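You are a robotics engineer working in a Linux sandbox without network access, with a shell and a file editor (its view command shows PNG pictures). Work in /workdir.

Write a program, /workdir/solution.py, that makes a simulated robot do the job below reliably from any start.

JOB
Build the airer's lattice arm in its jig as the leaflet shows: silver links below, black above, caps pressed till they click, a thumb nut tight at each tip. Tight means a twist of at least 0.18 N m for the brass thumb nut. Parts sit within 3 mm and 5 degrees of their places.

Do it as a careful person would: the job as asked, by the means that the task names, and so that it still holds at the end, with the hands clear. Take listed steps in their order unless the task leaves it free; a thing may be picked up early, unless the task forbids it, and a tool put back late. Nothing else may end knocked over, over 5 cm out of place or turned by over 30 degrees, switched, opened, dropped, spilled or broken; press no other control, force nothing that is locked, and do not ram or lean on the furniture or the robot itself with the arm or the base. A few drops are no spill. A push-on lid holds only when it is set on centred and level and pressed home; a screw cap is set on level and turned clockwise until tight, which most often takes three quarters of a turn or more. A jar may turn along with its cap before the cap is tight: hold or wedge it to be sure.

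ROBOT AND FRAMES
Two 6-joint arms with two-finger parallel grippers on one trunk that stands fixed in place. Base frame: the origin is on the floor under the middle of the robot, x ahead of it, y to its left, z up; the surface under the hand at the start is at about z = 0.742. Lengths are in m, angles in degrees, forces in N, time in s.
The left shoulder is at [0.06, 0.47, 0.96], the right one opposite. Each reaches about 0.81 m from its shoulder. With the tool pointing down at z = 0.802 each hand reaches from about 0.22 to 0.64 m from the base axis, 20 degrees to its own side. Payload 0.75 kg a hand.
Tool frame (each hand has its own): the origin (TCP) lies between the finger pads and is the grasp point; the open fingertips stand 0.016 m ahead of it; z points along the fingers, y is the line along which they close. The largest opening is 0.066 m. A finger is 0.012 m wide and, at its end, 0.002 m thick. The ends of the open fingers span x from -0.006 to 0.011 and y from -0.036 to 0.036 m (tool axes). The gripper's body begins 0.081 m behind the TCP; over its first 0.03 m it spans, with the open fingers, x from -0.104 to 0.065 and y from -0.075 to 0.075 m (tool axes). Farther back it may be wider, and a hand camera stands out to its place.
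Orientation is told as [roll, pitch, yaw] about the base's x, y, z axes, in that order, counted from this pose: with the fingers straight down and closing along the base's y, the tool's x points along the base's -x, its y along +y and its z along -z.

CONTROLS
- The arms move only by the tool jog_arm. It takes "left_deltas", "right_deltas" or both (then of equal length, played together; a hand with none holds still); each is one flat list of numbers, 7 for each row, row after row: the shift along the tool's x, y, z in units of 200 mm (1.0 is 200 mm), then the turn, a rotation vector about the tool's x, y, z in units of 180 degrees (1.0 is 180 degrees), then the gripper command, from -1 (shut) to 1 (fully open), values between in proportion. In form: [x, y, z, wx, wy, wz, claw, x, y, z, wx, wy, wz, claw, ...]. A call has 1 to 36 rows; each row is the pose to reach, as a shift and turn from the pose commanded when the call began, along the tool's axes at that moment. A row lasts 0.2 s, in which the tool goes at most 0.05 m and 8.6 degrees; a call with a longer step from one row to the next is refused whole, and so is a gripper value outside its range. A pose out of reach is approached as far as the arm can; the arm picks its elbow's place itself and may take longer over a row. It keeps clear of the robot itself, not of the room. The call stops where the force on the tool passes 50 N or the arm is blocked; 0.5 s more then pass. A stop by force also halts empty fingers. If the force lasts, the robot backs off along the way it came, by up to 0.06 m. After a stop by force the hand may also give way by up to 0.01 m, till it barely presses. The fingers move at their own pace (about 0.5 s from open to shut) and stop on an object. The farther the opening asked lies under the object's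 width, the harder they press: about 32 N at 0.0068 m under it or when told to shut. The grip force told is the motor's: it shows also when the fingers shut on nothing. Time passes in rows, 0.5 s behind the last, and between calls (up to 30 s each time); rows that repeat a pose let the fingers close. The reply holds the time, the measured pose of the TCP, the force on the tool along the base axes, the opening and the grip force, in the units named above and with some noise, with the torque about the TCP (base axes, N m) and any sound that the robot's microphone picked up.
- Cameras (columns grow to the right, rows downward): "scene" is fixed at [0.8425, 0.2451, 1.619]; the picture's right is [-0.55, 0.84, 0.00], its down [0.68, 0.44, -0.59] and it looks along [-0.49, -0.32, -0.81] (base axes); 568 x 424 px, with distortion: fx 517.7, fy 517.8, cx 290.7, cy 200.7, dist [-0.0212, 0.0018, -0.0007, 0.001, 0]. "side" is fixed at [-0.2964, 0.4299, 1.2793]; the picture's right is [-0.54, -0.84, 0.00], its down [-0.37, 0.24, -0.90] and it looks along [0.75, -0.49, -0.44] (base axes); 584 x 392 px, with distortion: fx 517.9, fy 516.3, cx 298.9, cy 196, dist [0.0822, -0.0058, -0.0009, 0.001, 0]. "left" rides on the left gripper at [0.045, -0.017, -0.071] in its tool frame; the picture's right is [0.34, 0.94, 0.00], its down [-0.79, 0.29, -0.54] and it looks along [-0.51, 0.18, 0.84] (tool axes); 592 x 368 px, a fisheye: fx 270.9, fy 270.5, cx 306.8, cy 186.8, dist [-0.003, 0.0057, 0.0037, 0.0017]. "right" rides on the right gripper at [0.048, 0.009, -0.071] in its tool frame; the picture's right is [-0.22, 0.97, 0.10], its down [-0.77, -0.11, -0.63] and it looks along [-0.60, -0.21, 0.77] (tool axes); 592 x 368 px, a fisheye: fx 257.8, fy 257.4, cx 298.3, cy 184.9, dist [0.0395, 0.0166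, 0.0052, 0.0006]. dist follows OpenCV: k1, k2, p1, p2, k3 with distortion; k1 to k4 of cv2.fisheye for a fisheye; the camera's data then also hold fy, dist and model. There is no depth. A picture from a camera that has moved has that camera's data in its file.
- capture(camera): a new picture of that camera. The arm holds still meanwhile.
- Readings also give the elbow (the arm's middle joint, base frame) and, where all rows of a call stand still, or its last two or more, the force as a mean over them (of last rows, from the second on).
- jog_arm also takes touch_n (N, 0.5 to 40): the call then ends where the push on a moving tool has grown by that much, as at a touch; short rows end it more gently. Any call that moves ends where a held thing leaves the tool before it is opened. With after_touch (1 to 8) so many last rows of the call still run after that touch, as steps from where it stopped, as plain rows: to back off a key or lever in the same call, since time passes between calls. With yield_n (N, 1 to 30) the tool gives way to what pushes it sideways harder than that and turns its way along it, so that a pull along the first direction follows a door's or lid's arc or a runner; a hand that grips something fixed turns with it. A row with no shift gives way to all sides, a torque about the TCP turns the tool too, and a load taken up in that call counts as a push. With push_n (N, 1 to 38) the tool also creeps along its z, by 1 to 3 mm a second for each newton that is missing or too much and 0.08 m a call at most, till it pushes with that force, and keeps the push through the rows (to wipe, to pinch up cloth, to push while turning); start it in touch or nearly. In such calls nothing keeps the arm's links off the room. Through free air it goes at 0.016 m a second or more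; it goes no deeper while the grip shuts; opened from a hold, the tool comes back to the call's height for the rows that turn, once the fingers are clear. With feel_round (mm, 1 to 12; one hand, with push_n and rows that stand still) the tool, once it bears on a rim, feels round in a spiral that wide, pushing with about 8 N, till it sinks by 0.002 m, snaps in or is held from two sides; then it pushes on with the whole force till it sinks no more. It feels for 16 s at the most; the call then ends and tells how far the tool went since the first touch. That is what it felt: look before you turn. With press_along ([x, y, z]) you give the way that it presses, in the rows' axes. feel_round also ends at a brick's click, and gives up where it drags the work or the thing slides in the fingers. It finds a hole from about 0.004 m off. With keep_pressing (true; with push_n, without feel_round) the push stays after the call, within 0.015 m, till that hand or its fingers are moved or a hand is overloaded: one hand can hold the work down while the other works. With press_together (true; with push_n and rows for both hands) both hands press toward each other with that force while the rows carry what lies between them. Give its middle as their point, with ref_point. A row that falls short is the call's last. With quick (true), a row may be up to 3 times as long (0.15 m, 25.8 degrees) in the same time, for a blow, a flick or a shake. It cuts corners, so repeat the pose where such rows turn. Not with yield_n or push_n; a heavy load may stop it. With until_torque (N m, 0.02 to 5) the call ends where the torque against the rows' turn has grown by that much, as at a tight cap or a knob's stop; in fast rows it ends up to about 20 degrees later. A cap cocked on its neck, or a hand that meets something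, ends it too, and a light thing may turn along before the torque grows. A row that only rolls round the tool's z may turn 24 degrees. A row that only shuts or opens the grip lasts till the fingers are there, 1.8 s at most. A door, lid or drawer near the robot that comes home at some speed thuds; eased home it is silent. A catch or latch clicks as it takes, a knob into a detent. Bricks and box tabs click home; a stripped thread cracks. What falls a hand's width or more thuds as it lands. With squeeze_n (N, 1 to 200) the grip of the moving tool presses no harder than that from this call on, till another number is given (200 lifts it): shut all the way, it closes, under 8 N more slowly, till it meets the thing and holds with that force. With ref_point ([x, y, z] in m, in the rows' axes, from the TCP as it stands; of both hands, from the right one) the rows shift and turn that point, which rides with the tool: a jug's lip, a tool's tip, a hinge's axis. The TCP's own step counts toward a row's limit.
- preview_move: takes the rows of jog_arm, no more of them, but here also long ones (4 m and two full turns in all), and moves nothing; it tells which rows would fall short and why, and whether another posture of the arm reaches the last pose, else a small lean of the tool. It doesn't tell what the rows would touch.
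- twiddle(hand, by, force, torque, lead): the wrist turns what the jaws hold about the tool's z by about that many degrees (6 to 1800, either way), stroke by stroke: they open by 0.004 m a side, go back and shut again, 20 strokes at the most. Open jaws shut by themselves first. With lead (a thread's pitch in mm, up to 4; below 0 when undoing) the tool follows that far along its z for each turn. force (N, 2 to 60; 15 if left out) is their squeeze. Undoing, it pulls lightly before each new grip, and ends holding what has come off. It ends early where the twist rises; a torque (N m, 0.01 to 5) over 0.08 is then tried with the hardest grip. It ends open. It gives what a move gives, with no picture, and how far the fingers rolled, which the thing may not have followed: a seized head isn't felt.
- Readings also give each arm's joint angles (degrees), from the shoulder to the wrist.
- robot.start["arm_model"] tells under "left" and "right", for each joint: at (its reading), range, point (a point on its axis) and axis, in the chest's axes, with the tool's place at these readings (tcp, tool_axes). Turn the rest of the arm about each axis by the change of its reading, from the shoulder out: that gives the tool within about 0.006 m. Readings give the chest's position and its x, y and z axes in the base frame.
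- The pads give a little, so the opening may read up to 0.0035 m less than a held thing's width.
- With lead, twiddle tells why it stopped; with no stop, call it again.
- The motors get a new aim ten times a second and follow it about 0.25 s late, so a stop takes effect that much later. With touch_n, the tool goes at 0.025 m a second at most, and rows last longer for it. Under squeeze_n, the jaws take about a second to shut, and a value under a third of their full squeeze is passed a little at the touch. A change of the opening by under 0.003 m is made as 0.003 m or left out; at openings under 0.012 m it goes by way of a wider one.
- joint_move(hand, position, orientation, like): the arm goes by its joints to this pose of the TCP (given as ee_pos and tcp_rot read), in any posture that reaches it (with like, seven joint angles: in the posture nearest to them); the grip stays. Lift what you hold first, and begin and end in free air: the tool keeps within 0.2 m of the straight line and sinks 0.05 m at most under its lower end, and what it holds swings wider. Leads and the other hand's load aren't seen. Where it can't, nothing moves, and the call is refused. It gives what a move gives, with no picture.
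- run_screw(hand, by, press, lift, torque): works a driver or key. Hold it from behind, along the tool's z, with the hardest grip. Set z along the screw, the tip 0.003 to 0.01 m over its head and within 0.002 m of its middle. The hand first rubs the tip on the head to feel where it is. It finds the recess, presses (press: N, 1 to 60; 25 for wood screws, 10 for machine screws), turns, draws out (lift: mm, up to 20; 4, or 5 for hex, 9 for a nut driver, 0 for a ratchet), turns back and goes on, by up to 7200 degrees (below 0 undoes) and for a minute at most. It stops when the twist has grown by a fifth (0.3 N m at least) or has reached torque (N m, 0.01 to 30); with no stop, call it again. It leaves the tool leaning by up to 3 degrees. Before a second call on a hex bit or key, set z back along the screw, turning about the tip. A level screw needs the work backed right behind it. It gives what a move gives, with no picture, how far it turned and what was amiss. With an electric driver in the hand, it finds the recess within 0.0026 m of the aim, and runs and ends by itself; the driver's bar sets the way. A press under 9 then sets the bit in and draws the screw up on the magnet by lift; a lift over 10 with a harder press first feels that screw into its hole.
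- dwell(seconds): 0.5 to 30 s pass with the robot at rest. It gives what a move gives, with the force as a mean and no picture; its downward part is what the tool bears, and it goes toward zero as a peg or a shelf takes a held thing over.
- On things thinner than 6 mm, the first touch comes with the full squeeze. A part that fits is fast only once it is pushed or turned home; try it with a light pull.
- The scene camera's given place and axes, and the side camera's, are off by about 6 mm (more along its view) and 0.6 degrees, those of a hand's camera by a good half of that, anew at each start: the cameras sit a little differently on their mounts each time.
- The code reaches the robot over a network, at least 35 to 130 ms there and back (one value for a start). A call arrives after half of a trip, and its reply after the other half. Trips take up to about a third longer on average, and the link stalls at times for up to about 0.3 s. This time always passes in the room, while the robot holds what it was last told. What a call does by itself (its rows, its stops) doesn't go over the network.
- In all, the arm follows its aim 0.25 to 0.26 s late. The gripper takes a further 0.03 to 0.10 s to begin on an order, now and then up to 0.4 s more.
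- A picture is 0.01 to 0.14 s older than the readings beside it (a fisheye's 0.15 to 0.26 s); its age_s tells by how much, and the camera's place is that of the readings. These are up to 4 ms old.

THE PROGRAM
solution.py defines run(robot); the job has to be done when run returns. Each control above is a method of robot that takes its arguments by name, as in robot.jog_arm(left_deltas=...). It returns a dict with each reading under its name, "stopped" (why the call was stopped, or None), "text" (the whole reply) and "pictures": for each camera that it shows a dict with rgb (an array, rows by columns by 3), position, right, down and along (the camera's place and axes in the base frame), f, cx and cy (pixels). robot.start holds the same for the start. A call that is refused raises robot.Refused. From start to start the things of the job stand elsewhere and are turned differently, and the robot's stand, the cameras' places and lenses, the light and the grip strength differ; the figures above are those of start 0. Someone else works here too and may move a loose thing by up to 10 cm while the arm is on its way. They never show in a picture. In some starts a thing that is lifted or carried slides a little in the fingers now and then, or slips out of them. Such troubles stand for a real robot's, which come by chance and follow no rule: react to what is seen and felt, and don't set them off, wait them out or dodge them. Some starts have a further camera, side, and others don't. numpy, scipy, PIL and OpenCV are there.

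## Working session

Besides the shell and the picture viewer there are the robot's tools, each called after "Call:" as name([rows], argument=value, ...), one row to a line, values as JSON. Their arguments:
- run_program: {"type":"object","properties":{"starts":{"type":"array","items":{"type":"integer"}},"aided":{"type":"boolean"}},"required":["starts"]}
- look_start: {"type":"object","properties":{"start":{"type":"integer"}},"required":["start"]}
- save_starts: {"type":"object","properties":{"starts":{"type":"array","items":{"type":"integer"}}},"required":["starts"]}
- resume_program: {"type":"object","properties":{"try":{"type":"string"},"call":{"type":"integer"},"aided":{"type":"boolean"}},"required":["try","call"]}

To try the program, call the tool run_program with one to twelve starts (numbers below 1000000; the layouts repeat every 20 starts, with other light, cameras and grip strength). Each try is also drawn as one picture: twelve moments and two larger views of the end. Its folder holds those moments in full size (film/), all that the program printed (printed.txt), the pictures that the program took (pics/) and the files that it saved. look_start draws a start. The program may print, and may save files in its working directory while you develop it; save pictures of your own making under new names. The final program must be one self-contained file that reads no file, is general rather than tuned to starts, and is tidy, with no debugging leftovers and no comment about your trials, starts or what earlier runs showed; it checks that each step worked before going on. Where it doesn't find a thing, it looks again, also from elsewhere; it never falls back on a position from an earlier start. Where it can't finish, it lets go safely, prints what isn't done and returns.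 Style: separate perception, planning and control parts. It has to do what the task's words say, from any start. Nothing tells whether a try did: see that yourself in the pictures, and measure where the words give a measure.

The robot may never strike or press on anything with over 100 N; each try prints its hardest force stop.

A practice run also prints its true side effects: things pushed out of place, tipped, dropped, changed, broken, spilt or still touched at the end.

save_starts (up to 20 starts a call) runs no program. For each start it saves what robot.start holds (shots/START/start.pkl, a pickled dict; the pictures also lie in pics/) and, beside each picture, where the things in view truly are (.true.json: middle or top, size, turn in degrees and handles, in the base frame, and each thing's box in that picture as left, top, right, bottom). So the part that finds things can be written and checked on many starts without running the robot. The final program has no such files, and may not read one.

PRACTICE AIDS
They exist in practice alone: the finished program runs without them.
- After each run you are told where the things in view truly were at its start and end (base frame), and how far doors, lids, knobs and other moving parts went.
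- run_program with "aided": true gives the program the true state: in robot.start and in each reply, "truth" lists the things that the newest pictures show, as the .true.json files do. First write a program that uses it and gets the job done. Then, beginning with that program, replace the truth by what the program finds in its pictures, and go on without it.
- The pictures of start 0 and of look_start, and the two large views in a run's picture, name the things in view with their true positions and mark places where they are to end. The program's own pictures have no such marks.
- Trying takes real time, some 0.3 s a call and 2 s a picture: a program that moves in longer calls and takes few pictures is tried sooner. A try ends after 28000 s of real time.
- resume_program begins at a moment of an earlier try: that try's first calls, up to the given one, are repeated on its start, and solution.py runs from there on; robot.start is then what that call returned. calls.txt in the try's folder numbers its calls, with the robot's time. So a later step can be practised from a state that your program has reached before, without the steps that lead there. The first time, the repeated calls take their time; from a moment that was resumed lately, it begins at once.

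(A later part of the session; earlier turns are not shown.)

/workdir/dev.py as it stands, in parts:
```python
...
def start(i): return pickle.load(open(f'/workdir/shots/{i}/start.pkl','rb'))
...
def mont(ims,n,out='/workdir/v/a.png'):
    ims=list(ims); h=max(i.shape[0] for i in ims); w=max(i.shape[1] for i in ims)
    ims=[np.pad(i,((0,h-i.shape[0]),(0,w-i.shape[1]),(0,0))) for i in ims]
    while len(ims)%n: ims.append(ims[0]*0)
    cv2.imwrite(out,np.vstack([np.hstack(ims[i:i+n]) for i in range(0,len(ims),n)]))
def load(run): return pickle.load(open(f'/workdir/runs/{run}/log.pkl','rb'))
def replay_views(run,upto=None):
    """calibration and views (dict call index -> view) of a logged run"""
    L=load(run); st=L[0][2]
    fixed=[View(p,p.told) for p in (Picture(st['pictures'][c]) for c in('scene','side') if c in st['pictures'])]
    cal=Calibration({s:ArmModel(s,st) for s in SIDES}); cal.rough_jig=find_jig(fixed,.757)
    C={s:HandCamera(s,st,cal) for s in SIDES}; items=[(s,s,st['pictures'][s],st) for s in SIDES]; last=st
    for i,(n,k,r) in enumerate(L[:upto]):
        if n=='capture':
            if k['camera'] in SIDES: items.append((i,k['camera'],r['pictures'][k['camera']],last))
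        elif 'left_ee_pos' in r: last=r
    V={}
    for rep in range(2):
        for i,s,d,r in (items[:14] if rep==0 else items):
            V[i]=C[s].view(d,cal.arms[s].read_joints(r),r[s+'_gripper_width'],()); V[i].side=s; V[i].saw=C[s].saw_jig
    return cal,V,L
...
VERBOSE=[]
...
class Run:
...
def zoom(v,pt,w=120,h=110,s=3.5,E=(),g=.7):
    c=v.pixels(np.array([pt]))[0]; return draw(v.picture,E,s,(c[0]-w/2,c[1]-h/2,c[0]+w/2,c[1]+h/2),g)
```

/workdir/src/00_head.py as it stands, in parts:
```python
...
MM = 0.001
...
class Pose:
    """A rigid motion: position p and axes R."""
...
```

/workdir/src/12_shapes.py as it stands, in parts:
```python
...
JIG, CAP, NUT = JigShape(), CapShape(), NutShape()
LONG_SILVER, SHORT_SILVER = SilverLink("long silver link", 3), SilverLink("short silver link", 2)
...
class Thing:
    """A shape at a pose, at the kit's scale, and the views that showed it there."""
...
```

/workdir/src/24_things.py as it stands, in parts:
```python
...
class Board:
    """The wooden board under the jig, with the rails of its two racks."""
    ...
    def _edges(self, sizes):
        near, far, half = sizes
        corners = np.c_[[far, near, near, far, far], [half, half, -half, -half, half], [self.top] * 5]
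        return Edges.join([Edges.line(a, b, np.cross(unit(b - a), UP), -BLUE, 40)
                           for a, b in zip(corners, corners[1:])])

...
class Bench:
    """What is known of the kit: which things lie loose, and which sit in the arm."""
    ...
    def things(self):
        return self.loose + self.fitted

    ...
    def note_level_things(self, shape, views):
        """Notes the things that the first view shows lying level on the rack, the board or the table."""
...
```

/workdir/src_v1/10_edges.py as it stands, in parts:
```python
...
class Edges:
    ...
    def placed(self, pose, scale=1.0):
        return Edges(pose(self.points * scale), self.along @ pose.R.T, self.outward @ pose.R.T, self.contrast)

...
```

View /workdir/start0/pics/000_scene.png

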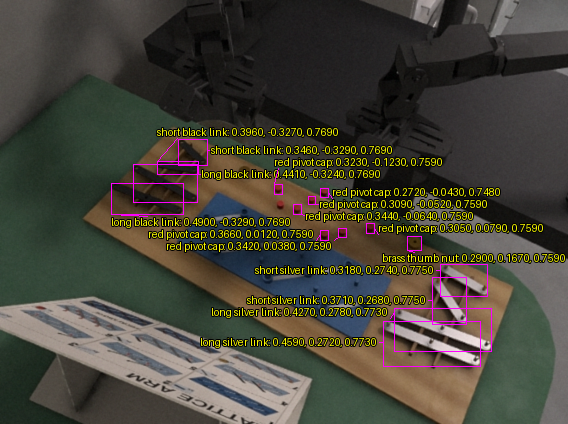

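```bash
cd /workdir && cat > t20.py <<'E'
from dev import *
ims=[]
for i in range(40):
    st=start(i)
    for c in ('side','scene'):
        if c in st['pictures']:
            f=glob.glob(f'shots/{i}/pics/*{c}.true.json')
            T=json.load(open(f[0]))['things']
            if i==0: print(c,[t['name'] for t in T])
    if 'side' in st['pictures']:
        im=st['pictures']['side']['rgb'][:,:,::-1].copy(); cv2.putText(im,str(i),(5,20),0,.7,(0,255,255),2); ims.append(im)
print(len(ims))
mont(ims[:6],3)
E
python t20.py
```

```text
side ['long silver link', 'long silver link', 'short silver link', 'short silver link', 'long black link', 'long black link', 'short black link', 'short black link', 'red pivot cap', 'red pivot cap', 'red pivot cap', 'red pivot cap', 'red pivot cap', 'red pivot cap', 'brass thumb nut', 'red pivot cap']
scene ['long silver link', 'long silver link', 'short silver link', 'short silver link', 'long black link', 'long black link', 'short black link', 'short black link', 'red pivot cap', 'red pivot cap', 'red pivot cap', 'red pivot cap', 'red pivot cap', 'red pivot cap', 'brass thumb nut', 'red pivot cap']
40
```

View /workdir/v/a.png

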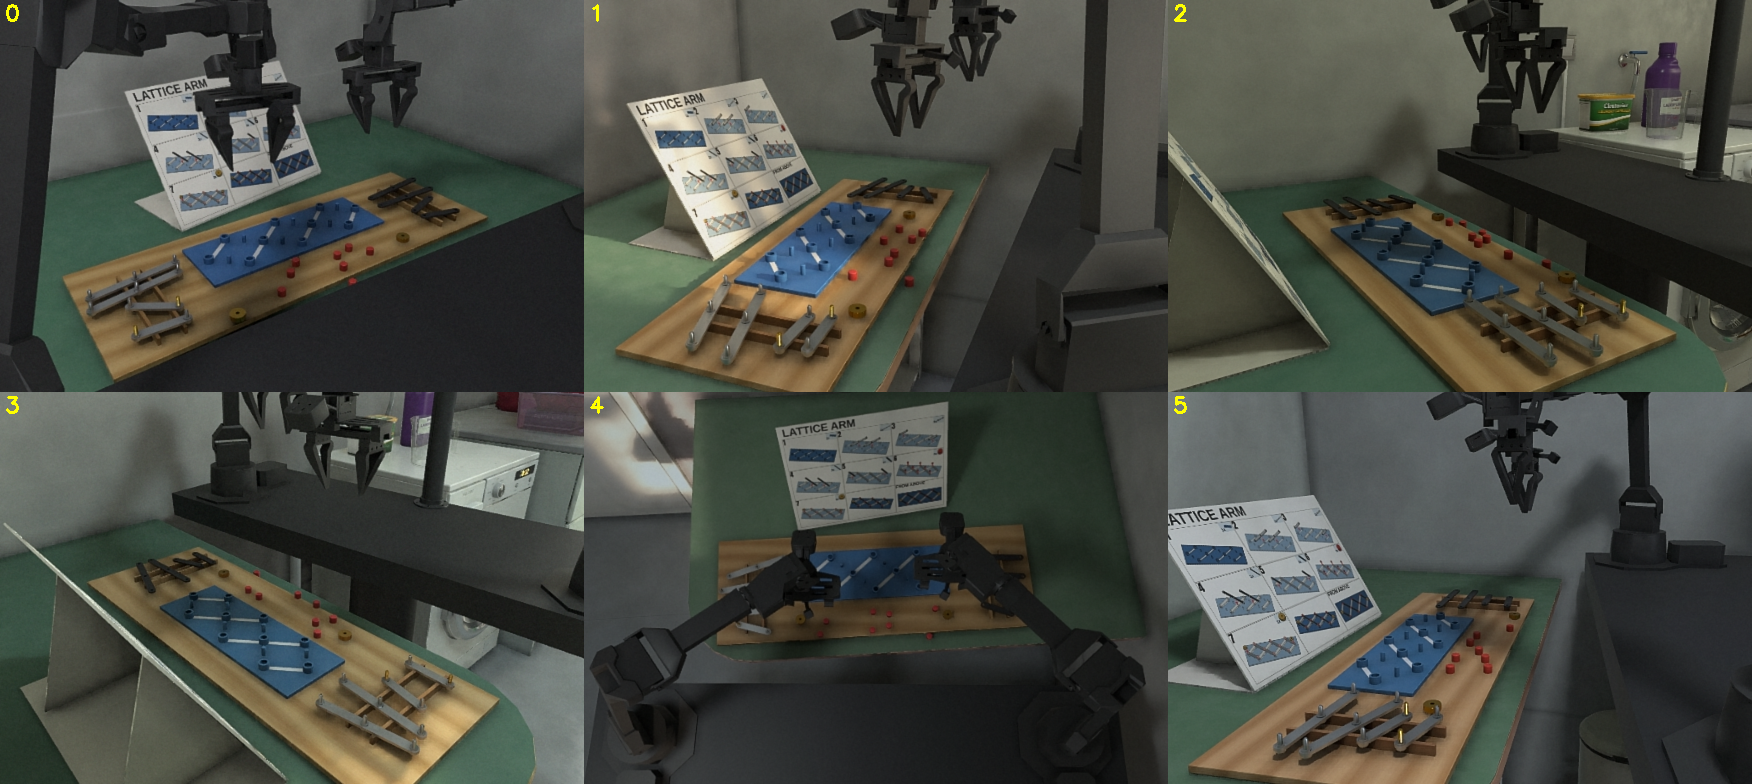

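```bash
cd /workdir && grep -v -e settle -e TRUE runs/016_start0/dev.txt | grep -e turn -e NUT -e shut -e rest | cut -c1-170 | awk 'NR>52 && NR<110' ; grep -h TEXT runs/01[2-6]_start0/dev.txt | cut -c1-200 | sort -k2 | uniq -f1 -c
```

```text
[152] shut [0.11 0.44 0.19] [-0.24  0.75 -0.53] [-1.9  2.   2. ] [-0.11 -0.21 -0.01] 21.8
[153] turn 40 lag 0.24 [ 0.02  0.06 -0.25] [ 0.21 -0.01  0.02] [-7.3  5.6  0.8] [-0.11 -0.19 -0.01] 21.8
[154] turn 80 lag 0.22 [ 0.18  0.02 -0.76] [ 0.02 -0.09  0.06] [-6.3  4.6  1.4] [-0.12 -0.07  0.04] 21.8
[155] turn 119 lag 0.38 [ 0.16 -0.06 -0.32] [-0.16 -0.16 -0.06] [-5.1  4.9  3.9] [0.13 0.23 0.02] 21.8
[156] turn 160 lag 0.24 [-0.03 -0.39  0.23] [-0.07  0.03  0.13] [ 0.3 -0.7  4.4] [0.17 0.19 0.  ] 21.8
[157] turn 200 lag 0.50 [-0.57 -0.62  0.38] [-0.1  -0.03 -0.24] [ 5.6 -5.2  7.6] [0.22 0.24 0.02] 21.8
[158] turn 239 lag 0.64 [-0.7  -0.72  0.1 ] [-0.07  0.03 -0.3 ] [ 7.5 -5.1 -3.6] [-0.02  0.01  0.03] 21.8
[159] turn 280 lag 0.59 [-0.57  0.08 -0.07] [-0.08  0.07 -0.04] [ 6.8 -6.2 -2.3] [-0.04 -0.03  0.04] 21.8
[160] turn 320 lag 0.82 [0.13 0.25 0.2 ] [-0.05  0.23 -0.09] [ 7.7 -5.6 -2.8] [0.07 0.15 0.05] 21.8
[164] NUT (0.5 170.6 24.3 y0.0 t0.2) (0.2 170.6 21.6 y-45.0 t0.0) 48 0.8727272727272727 [0.2  0.19 0.37]
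[171] shut [ 0.65 -0.2  -0.12] [ 0.11  1.05 -0.91] [-2.2  3.4 -0.8] [-0.07 -0.23 -0.03] 21.8
[172] turn 40 lag 0.57 [-0.47 -0.67  0.1 ] [ 0.07 -0.   -0.23] [-7.4  6.1  1.4] [-0.19 -0.31  0.02] 21.8
[173] turn 80 lag 0.52 [-0.72 -0.69 -0.21] [ 0.    0.07 -0.09] [-6.7  6.3  1.9] [-0.25 -0.24  0.06] 21.8
[174] turn 119 lag 0.28 [-0.86 -0.88 -0.12] [0.01 0.01 0.07] [-4.2  3.9  2. ] [ 0.13  0.13 -0.02] 21.8
[175] turn 160 lag 0.36 [-1.15 -0.07 -1.09] [ 0.13  0.14 -0.07] [-0.5  1.2 -0.1] [0.21 0.1  0.03] 21.8
[176] turn 200 lag 0.63 [-0.31 -0.42 -0.09] [-0.07 -0.01 -0.27] [-0.4  1.8  4.4] [-0.2  -0.13  0.05] 21.8
[177] turn 239 lag 0.76 [-0.72 -0.2  -0.15] [-0.04  0.12 -0.24] [ 5.9 -5.1 -2.4] [ 0.04  0.03 -0.02] 21.8
[178] turn 280 lag 0.74 [ 0.37 -0.31 -0.33] [-0.1   0.07 -0.04] [ 7.3 -5.2 -1. ] [0.07 0.16 0.04] 21.8
[179] turn 320 lag 0.59 [-0.11  0.05  0.08] [-0.19  0.11  0.23] [ 5.9 -4.4  8.7] [0.16 0.22 0.12] 21.8
[183] NUT (1.0 170.5 23.4 y0.0 t0.2) (0.2 170.6 21.6 y-45.0 t0.0) 43 0.7818181818181819 [0.2  0.18 0.36]
[190] shut [-0.03  0.79  1.16] [-0.06  0.86  0.02] [-1.2  2.3  4. ] [-0.14 -0.01  0.05] 21.8
[191] turn 20 lag 0.33 [ 0.04 -0.13  0.39] [ 0.25 -0.04 -0.17] [-4.4  2.9  0.2] [ 0.01 -0.07  0.02] 21.8
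[192] turn 40 lag 0.49 [ 0.18 -0.18 -0.1 ] [-0.09  0.06 -0.03] [-2.5  1.9  1.7] [0.09 0.13 0.05] 21.8
[193] turn 59 lag 0.81 [ 0.6  -0.26 -0.34] [ 0.    0.19 -0.25] [-5.   4.4  0.7] [0.02 0.07 0.04] 21.8
[194] turn 80 lag 0.59 [0.33 0.13 0.19] [-0.15  0.03  0.15] [-6.   4.1  1.3] [-0.02 -0.01  0.01] 21.8
[195] turn 100 lag 0.48 [ 0.4  -0.24 -1.35] [-0.12  0.04  0.19] [-8.8  6.2 -1.5] [ 0.   -0.11  0.08] 21.8
[196] turn 119 lag 1.36 [ 0.48 -0.46 -0.08] [-0.15 -0.24 -0.92] [-10.4   7.3   1.7] [-0.08 -0.15  0.21] 21.7
[197] turn 140 lag 2.55 [ 0.53 -0.94  0.18] [-0.09 -0.26 -2.03] [-7.6  5.8  0.6] [-0.06 -0.02  0.54] 21.9
[198] rest [ 0.52 -0.96  0.18] [-0.08 -0.26 -1.73] [-6.4  5.1  0.7] [0.02 0.09 0.46] 21.9
[199] rest [ 0.53 -0.95  0.18] [-0.09 -0.26 -1.57] [-6.4  4.3  1. ] [0.02 0.1  0.42] 21.9
[218] shut 22.8 24.40687071607872 [ 0.44 -0.17 -1.5 ]
[237] NUT (0.6 -171.2 29.0 y-0.0 t0.1) (0.4 -171.0 21.6 y30.0 t0.0) 50 0.9615384615384616 [0.31 0.08 0.37]
[246] shut [-0.38  0.2   0.6 ] [ 0.61 -0.65 -0.79] [-4.7 -3.6 -0.7] [ 0.15 -0.12  0.02] 23.1
[247] turn 40 lag 0.26 [-0.41  0.61  0.16] [ 0.02 -0.16 -0.03] [ 8.4  4.8 -1.4] [-0.04  0.23  0.01] 23.1
[248] turn 80 lag 0.30 [-0.17  1.    0.15] [ 0.16  0.   -0.16] [-6.5 -5.1  1.1] [0.1  0.05 0.04] 23.1
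[249] turn 119 lag 0.47 [0.32 0.85 0.44] [ 0.13 -0.05 -0.27] [-7.6 -5.3  1.2] [ 0.14 -0.05  0.06] 23.1
[250] turn 160 lag 0.20 [0.41 0.46 0.24] [ 0.2  -0.15  0.04] [-8.3 -5.5  1.5] [0.14 0.09 0.  ] 23.1
[251] turn 200 lag 0.66 [ 0.46 -0.07  0.19] [-0.19 -0.1  -0.22] [ 6.1  4.6 -2. ] [-0.07  0.01  0.07] 23.1
[252] turn 239 lag 0.14 [ 0.6  -0.37  0.3 ] [0.   0.06 0.15] [ 5.   3.8 -2.3] [ 0.16 -0.08  0.05] 23.1
[253] turn 280 lag 0.57 [ 0.48 -0.38  0.35] [-0.02  0.07 -0.38] [ 7.9  6.1 -1.9] [-0.15  0.06  0.03] 23.0
[254] turn 320 lag 0.44 [-0.48 -0.1   0.48] [-0.27  0.15  0.12] [ 5.5  4.  -3.9] [ 0.06 -0.02  0.05] 23.0
[258] NUT (0.8 -171.8 28.5 y0.0 t0.1) (0.4 -171.0 21.6 y30.0 t0.0) 54 0.9818181818181818 [0.25 0.07 0.36]
[267] shut [-1.53 -0.65 -0.13] [-0.76  0.27  1.26] [-1.2 -2.4 -0.3] [ 0.13 -0.13  0.02] 22.8
[268] turn 40 lag 0.37 [-1.48  0.84 -0.44] [ 0.29  0.2  -0.3 ] [-3.3 -3.8  0.8] [ 0.12 -0.01  0.02] 22.8
[269] turn 80 lag 0.21 [-1.24  1.32 -0.34] [0.12 0.02 0.19] [ 0.8 -0.7  2.9] [-0.24  0.23  0.03] 22.8
[270] turn 119 lag 0.76 [ 0.54  1.68 -0.33] [ 0.18 -0.12 -0.46] [-7.6 -6.5  1.9] [-0.12 -0.01  0.08] 22.8
[271] turn 160 lag 0.51 [ 0.68  0.39 -0.21] [-0.06 -0.09  0.04] [-9.6 -5.5  2.9] [ 0.05 -0.09  0.02] 22.6
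[272] turn 200 lag 0.38 [ 0.23  0.14 -0.23] [-0.02 -0.17  0.19] [-4.2 -1.9 -0.3] [0.01 0.   0.03] 21.9
[273] turn 239 lag 0.28 [ 0.39 -0.82 -0.08] [ 0.13 -0.14 -0.03] [ 7.   6.  -1.9] [-0.19  0.13  0.03] 21.9
[274] turn 280 lag 0.63 [ 0.18 -0.68 -0.2 ] [-0.16  0.14 -0.32] [ 3.1  2.7 -3.6] [-0.01 -0.06  0.03] 21.9
[275] turn 320 lag 0.31 [-0.19 -0.02 -0.15] [-0.11  0.17  0.14] [ 5.   4.4 -2.9] [0.02 0.04 0.03] 21.9
[279] NUT (0.7 -171.9 27.6 y0.0 t0.1) (0.4 -171.0 21.6 y30.0 t0.0) 49 0.875 [0.25 0.07 0.35]
[286] shut [0.28 0.08 0.41] [-0.68 -0.31 -0.78] [-0.3  0.   0.5] [-0.08  0.11 -0.02] 21.8
[287] turn 40 lag 0.12 [ 0.43 -0.11  0.55] [ 0.21  0.02 -0.09] [-7.4 -5.7  1.8] [ 0.18 -0.01  0.03] 21.8
[288] turn 80 lag 0.40 [ 0.5  -0.63  0.42] [ 0.06 -0.18 -0.23] [-4.9 -2.6  1.4] [-0.1   0.    0.06] 21.8
[289] turn 119 lag 0.33 [ 0.53 -0.41  0.51] [-0.   -0.02 -0.1 ] [-8.5 -6.2  2. ] [ 0.08 -0.06  0.04] 21.8
[290] turn 160 lag 0.25 [0.42 0.09 0.48] [ 0.17 -0.17 -0.01] [-5.7 -4.   0.8] [-0.01  0.09  0.01] 21.8
      1 [62] TEXT jog_arm ['heard: pop'] None
      7 [107] TEXT jog_arm ['heard: snap'] None
      1 [69] TEXT jog_arm ['stopped in row 3 (left hand): the held thing left the tool; the commanded pose is now the measured one'] stopped in row 3 (left hand): the held thing left the tool; the commanded p
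      3 [207] TEXT twiddle ['fingers rolled: 0.0', 'strokes: 0', 'stopped: the jaws are shut, and hold nothing'] the jaws are shut, and hold nothing
      1 [205] TEXT twiddle ['fingers rolled: 121.0', 'strokes: 4', 'stopped: the grip shut on nothing'] the grip shut on nothing
```

```bash
cd /workdir && cat e12.py; python t19.py 2>&1 | cut -c1-330
```

```text
def run(robot):
    J=Job(robot); P=Planner(J.cal); T=robot.start['truth']; T=T['things'] if isinstance(T,dict) else T
    for t in T:
        if t['tilt']>10:
            sh=CAP if 'cap' in t['name'] else NUT; th=Thing(sh,Pose(J.cal.base()(t['centre'])-UP*sh.height/2),J.cal.scale); dbg('ODD',t,ps(th.pose)); V=[]
            for k in range(3):
                s,tool=P.viewpoints(th,J.busy,V); J.use(s).travel(tool); V.append(J.look(s)); dbg(unit(th.middle-V[-1].camera.p))
    snapshot(J)

== 11 'yaw': 148.0, 'tilt': 50, 'foot_top_z': [0.742, 0.769]} (-171.6 199.0 -14.8 y0.0 t0.0)
{'long silver link': 0, 'short silver link': 1, 'long black link': 0, 'short black link': 0, 'cap': 1, 'thumb nut': 1} 3.0 [0, 0, 0, 0, 0, 0, 0]
stud [[np.float64(1.2), np.float64(1.1)]] bore [np.float64(0.79), np.float64(0.72), np.float64(0.76), np.float64(0.48), np.float64(0.78), np.float64(0.91), np.float64(0.75)]
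leads [('(-170.0 198.0 -6.6 y0.0 t0.0)', np.float32(0.55)), ('(-168.0 194.0 -6.6 y0.0 t0.0)', np.float32(0.4))]
identify thumb nut [(46, np.float64(0.38), '(-168.0 201.9 -12.9 y0.3 t16.8)'), (54, np.float64(0.54), '(-164.2 200.5 -10.1 y159.9 t50.7)'), (36, np.float64(0.31), '(-169.8 203.0 -12.3 y159.9 t0.0)')]
0.59 None 0.5

== 12 'yaw': 94.0, 'tilt': 87, 'foot_top_z': [0.739, 0.76]} (-181.6 66.5 -18.8 y0.0 t0.0)
{'long silver link': 0, 'short silver link': 0, 'long black link': 0, 'short black link': 0, 'cap': 1, 'thumb nut': 0} 3.0 [0, 0, 0, 0, 0, 0, 0]
stud [[np.float64(0.41), np.float64(1.01)], [np.float64(1.02), np.float64(0.0)]] bore [np.float64(0.56), np.float64(0.56), np.float64(0.52), np.float64(0.56), np.float64(0.54), np.float64(0.49), np.float64(0.3)]
leads [('(-176.0 64.0 -7.6 y0.0 t0.0)', np.float32(0.6))]
identify cap [(60, np.float64(0.5), '(-175.5 64.0 -16.9 y0.7 t6.8)'), (98, np.float64(0.77), '(-169.1 64.3 -10.2 y0.6 t90.5)'), (43, np.float64(0.36), '(-175.9 64.2 -18.9 y0.6 t0.0)')]
0.59 (array([-175.76,   64.51,  -16.34]), array([-1.  ,  0.03, -0.01]), np.float64(90.53559405565397), [np.float64(0.07), np.float64(0.17), np.float64(0.09)]) 0.6

== 13 'yaw': -97.0, 'tilt': 88, 'foot_top_z': [0.737, 0.757]} (-183.8 -160.8 -18.7 y0.0 t0.0)
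{'long silver link': 0, 'short silver link': 0, 'long black link': 0, 'short black link': 0, 'cap': 2, 'thumb nut': 0} 3.0 [0, 0, 0, 0, 0, 0]
stud [[np.float64(1.08), np.float64(1.36)], [np.float64(1.25), np.float64(-0.0)]] bore [np.float64(0.51), np.float64(0.67), np.float64(0.48), np.float64(0.73), np.float64(0.54), np.float64(0.69)]
leads [('(-154.0 10.0 -7.1 y0.0 t0.0)', np.float32(0.58)), ('(-180.0 -156.0 -7.1 y0.0 t0.0)', np.float32(0.56)), ('(-154.0 12.0 -7.1 y0.0 t0.0)', np.float32(0.54))]
identify cap [(63, np.float64(0.52), '(-180.8 -160.5 -17.2 y3.7 t17.4)'), (96, np.float64(0.77), '(-173.4 -161.9 -11.2 y-138.5 t87.3)'), (43, np.float64(0.36), '(-180.1 -161.2 -18.1 y-138.5 t0.0)')]
0.51 (array([-179.63, -161.81,  -17.03]), array([-1.  ,  0.02,  0.05]), np.float64(87.34321228679978), [np.float64(0.06), np.float64(0.14), np.float64(0.09)]) 0.6

== 15 'yaw': -69.0, 'tilt': 180, 'foot_top_z': [0.731, 0.745]} (-196.6 -156.2 -19.4 y0.0 t0.0)
{'long silver link': 0, 'short silver link': 0, 'long black link': 0, 'short black link': 0, 'cap': 1, 'thumb nut': 0} 3.1 [0, 0, 0, 0, 0, 0, 180]
stud [[np.float64(0.97), np.float64(1.25)], [np.float64(-0.0), np.float64(-0.0)]] bore [np.float64(0.53), np.float64(0.78), np.float64(0.9), np.float64(0.74), np.float64(0.51), np.float64(0.76), np.float64(0.28)]
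accepted odd (-189.1 -157.8 -6.1 y180.0 t180.0) True
leads [('(-170.0 22.0 -7.6 y0.0 t0.0)', np.float32(0.59)), ('(-188.0 -154.0 -7.6 y0.0 t0.0)', np.float32(0.6)), ('(-170.0 18.0 -7.6 y0.0 t0.0)', np.float32(0.53))]
identify cap [(92, np.float64(0.77), '(-189.4 -156.5 -17.4 y4.0 t3.6)'), (92, np.float64(0.77), '(-189.4 -156.5 -17.4 y4.0 t3.6)'), (85, np.float64(0.71), '(-189.2 -156.7 -17.7 y4.0 t0.0)')]
0.6 (array([-189.03, -156.76,  -16.86]), array([-0.05,  0.04, -1.  ]), np.float64(176.42734949236495), [np.float64(0.28), np.float64(0.23), np.float64(0.19)]) 0.6

== 35 'yaw': -128.0, 'tilt': 87, 'foot_top_z': [0.728, 0.75]} (-213.5 -144.6 -18.3 y0.0 t0.0)
{'long silver link': 0, 'short silver link': 0, 'long black link': 0, 'short black link': 0, 'cap': 2, 'thumb nut': 0} 3.2 [0, 0, 0, 0, 0, 0]
stud [[np.float64(0.7), np.float64(0.91)], [np.float64(-0.0), np.float64(-0.0)]] bore [np.float64(0.51), np.float64(0.53), np.float64(0.76), np.float64(0.56), np.float64(0.73), np.float64(0.51)]
leads [('(-168.0 22.0 -7.6 y0.0 t0.0)', np.float32(0.6)), ('(-206.0 -142.0 -7.6 y0.0 t0.0)', np.float32(0.6)), ('(-168.0 18.0 -7.6 y0.0 t0.0)', np.float32(0.59))]
identify cap [(76, np.float64(0.61), '(-207.2 -144.6 -17.0 y-8.7 t0.1)'), (104, np.float64(0.83), '(-201.6 -148.0 -10.8 y87.1 t85.7)'), (70, np.float64(0.57), '(-207.3 -144.6 -17.8 y87.1 t0.0)')]
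0.59 (array([-207.35, -144.83,  -16.45]), array([ 0.87, -0.48, -0.07]), np.float64(94.26844714445764), [np.float64(-0.0), np.float64(0.15), np.float64(0.17)]) 0.6
```

```bash
cd /workdir && cat > t21.py <<'E'
from dev import *
ims=[]
for s,p in ((13,(-154,10,0)),(15,(-170,20,0)),(35,(-168,20,0))):
    R=Run(f'017_start{s}'); K=sorted(R.K); V=[R[i] for i in K]; L,Rr=V[:6],V[6:12]; sc=V[-1].things[0].scale
    B=Bench(Board(L[3:5]+Rr[3:5],Thing(JIG,Pose(),sc))); print(s,B.board.near,B.board.far,B.board.half,sc)
    for v in (L[3],Rr[3]): ims.append(zoom(v,np.array(p)*MM,80,80,4,[B.board._edges([B.board.near,B.board.far,B.board.half]).placed(v.into)]))
    VERBOSE.append(1); B.note_level_things(CAP,[L[3],Rr[3],L[4],Rr[4]]); VERBOSE.clear()
R=Run('017_start11'); K=sorted(R.K); V=[R[i] for i in K]; L,Rr=V[:6],V[6:12]; sc=V[-1].things[0].scale
B=Bench(Board(L[3:5]+Rr[3:5],Thing(JIG,Pose(),sc)));VERBOSE.append(1)
for sh in (LONG_SILVER,SHORT_SILVER): B.note_level_things(sh,[L[4],L[5]])
for v in L[4:6]: ims.append(zoom(v,(-.05,.3,.01),290,290,1.1))
mont(ims,4)
E
python t21.py | sed 's/np.float..//g'
```

```text
13 -0.1655187331991067 0.11660360907339791 0.3891809113480692 1.0160080129698397
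lead cap (-144.0 -90.0 -7.1 y0.0 t0.0) 0.58 [(49, (1.0), 2, '(-144.6 -88.0 -7.2 y-0.0 t0.0)')]
lead cap (-90.0 -28.0 -7.1 y0.0 t0.0) 0.58 [(81, (0.95), 4, '(-91.0 -26.9 -7.3 y0.0 t0.0)')]
lead cap (-154.0 10.0 -7.1 y0.0 t0.0) 0.58 [(36, (0.77), 2, '(-155.3 11.0 -7.0 y-0.0 t0.0)')]
lead cap (-96.0 -96.0 -7.1 y0.0 t0.0) 0.58 [(63, (0.97), 3, '(-97.1 -93.7 -7.2 y0.0 t0.0)')]
lead cap (-98.0 146.0 -7.1 y0.0 t0.0) 0.58 [(67, (0.93), 3, '(-99.7 144.6 -7.2 y-0.0 t0.0)')]
lead cap (-100.0 18.0 -7.1 y0.0 t0.0) 0.58 [(63, (0.94), 3, '(-101.9 18.6 -7.2 y-0.0 t0.0)')]
lead cap (-142.0 108.0 -7.1 y0.0 t0.0) 0.58 [(45, (0.88), 2, '(-142.3 106.8 -7.2 y0.0 t0.0)')]
15 -0.1603188557442412 0.11285578464089868 0.3912084346230493 1.0866832619598241
lead cap (-176.0 134.0 -7.6 y0.0 t0.0) 0.6 [(47, (0.94), 2, '(-176.5 136.0 -19.4 y0.0 t0.0)')]
lead cap (-138.0 -52.0 -7.6 y0.0 t0.0) 0.6 [(68, (0.94), 3, '(-137.7 -51.8 -7.8 y-0.0 t0.0)')]
lead cap (-170.0 22.0 -7.6 y0.0 t0.0) 0.59 [(36, (0.72), 2, '(-169.3 20.7 -19.4 y-0.0 t0.0)')]
lead cap (-102.0 8.0 -7.6 y0.0 t0.0) 0.59 [(80, (0.9), 4, '(-103.4 9.7 -7.9 y0.0 t0.0)')]
lead cap (-118.0 -92.0 -7.6 y0.0 t0.0) 0.59 [(76, (1.0), 3, '(-119.2 -90.8 -7.7 y0.0 t0.0)')]
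lead cap (-102.0 -50.0 -7.6 y0.0 t0.0) 0.59 [(71, (0.95), 3, '(-102.0 -49.9 -7.8 y-0.0 t0.0)')]
lead cap (-122.0 110.0 -7.6 y0.0 t0.0) 0.59 [(53, (1.0), 3, '(-121.4 110.7 -7.6 y-0.0 t0.0)')]
35 -0.16009719498303415 0.11279799404112695 0.39126743578813367 1.0860058786494808
lead cap (-176.0 134.0 -7.6 y0.0 t0.0) 0.6 [(44, (0.92), 2, '(-176.2 135.9 -19.4 y0.0 t0.0)')]
lead cap (-168.0 22.0 -7.6 y0.0 t0.0) 0.6 [(34, (0.69), 2, '(-169.1 20.7 -19.5 y-0.0 t0.0)')]
lead cap (-122.0 112.0 -7.6 y0.0 t0.0) 0.6 [(48, (1.0), 2, '(-121.3 110.7 -7.5 y-0.0 t0.0)')]
lead cap (-102.0 10.0 -7.6 y0.0 t0.0) 0.6 [(68, (0.94), 3, '(-103.3 9.6 -7.7 y0.0 t0.0)')]
lead cap (-138.0 -52.0 -7.6 y0.0 t0.0) 0.58 [(52, (1.0), 2, '(-137.6 -51.8 -7.6 y-0.0 t0.0)')]
lead cap (-100.0 -50.0 -7.6 y0.0 t0.0) 0.58 [(75, (0.99), 3, '(-101.9 -49.9 -7.7 y-0.0 t0.0)')]
lead cap (-118.0 -92.0 -7.6 y0.0 t0.0) 0.57 [(63, (1.0), 3, '(-119.1 -90.8 -7.7 y0.0 t0.0)')]
lead long silver link (10.0 302.0 7.4 y87.0 t0.0) 0.53 [(281, (0.92), 2, '(9.6 301.8 7.4 y88.2 t0.0)')]
lead long silver link (-38.0 298.0 7.4 y90.0 t0.0) 0.53 [(304, (0.9), 2, '(-37.4 295.7 7.8 y90.2 t0.0)')]
lead short silver link (-70.0 308.0 7.4 y90.0 t0.0) 0.43 [(173, (0.84), 2, '(-70.4 304.7 8.3 y90.0 t0.0)')]
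lead short silver link (-102.0 308.0 7.4 y87.0 t0.0) 0.41 [(111, (0.64), 2, '(-102.3 306.8 8.2 y85.7 t0.0)')]
```

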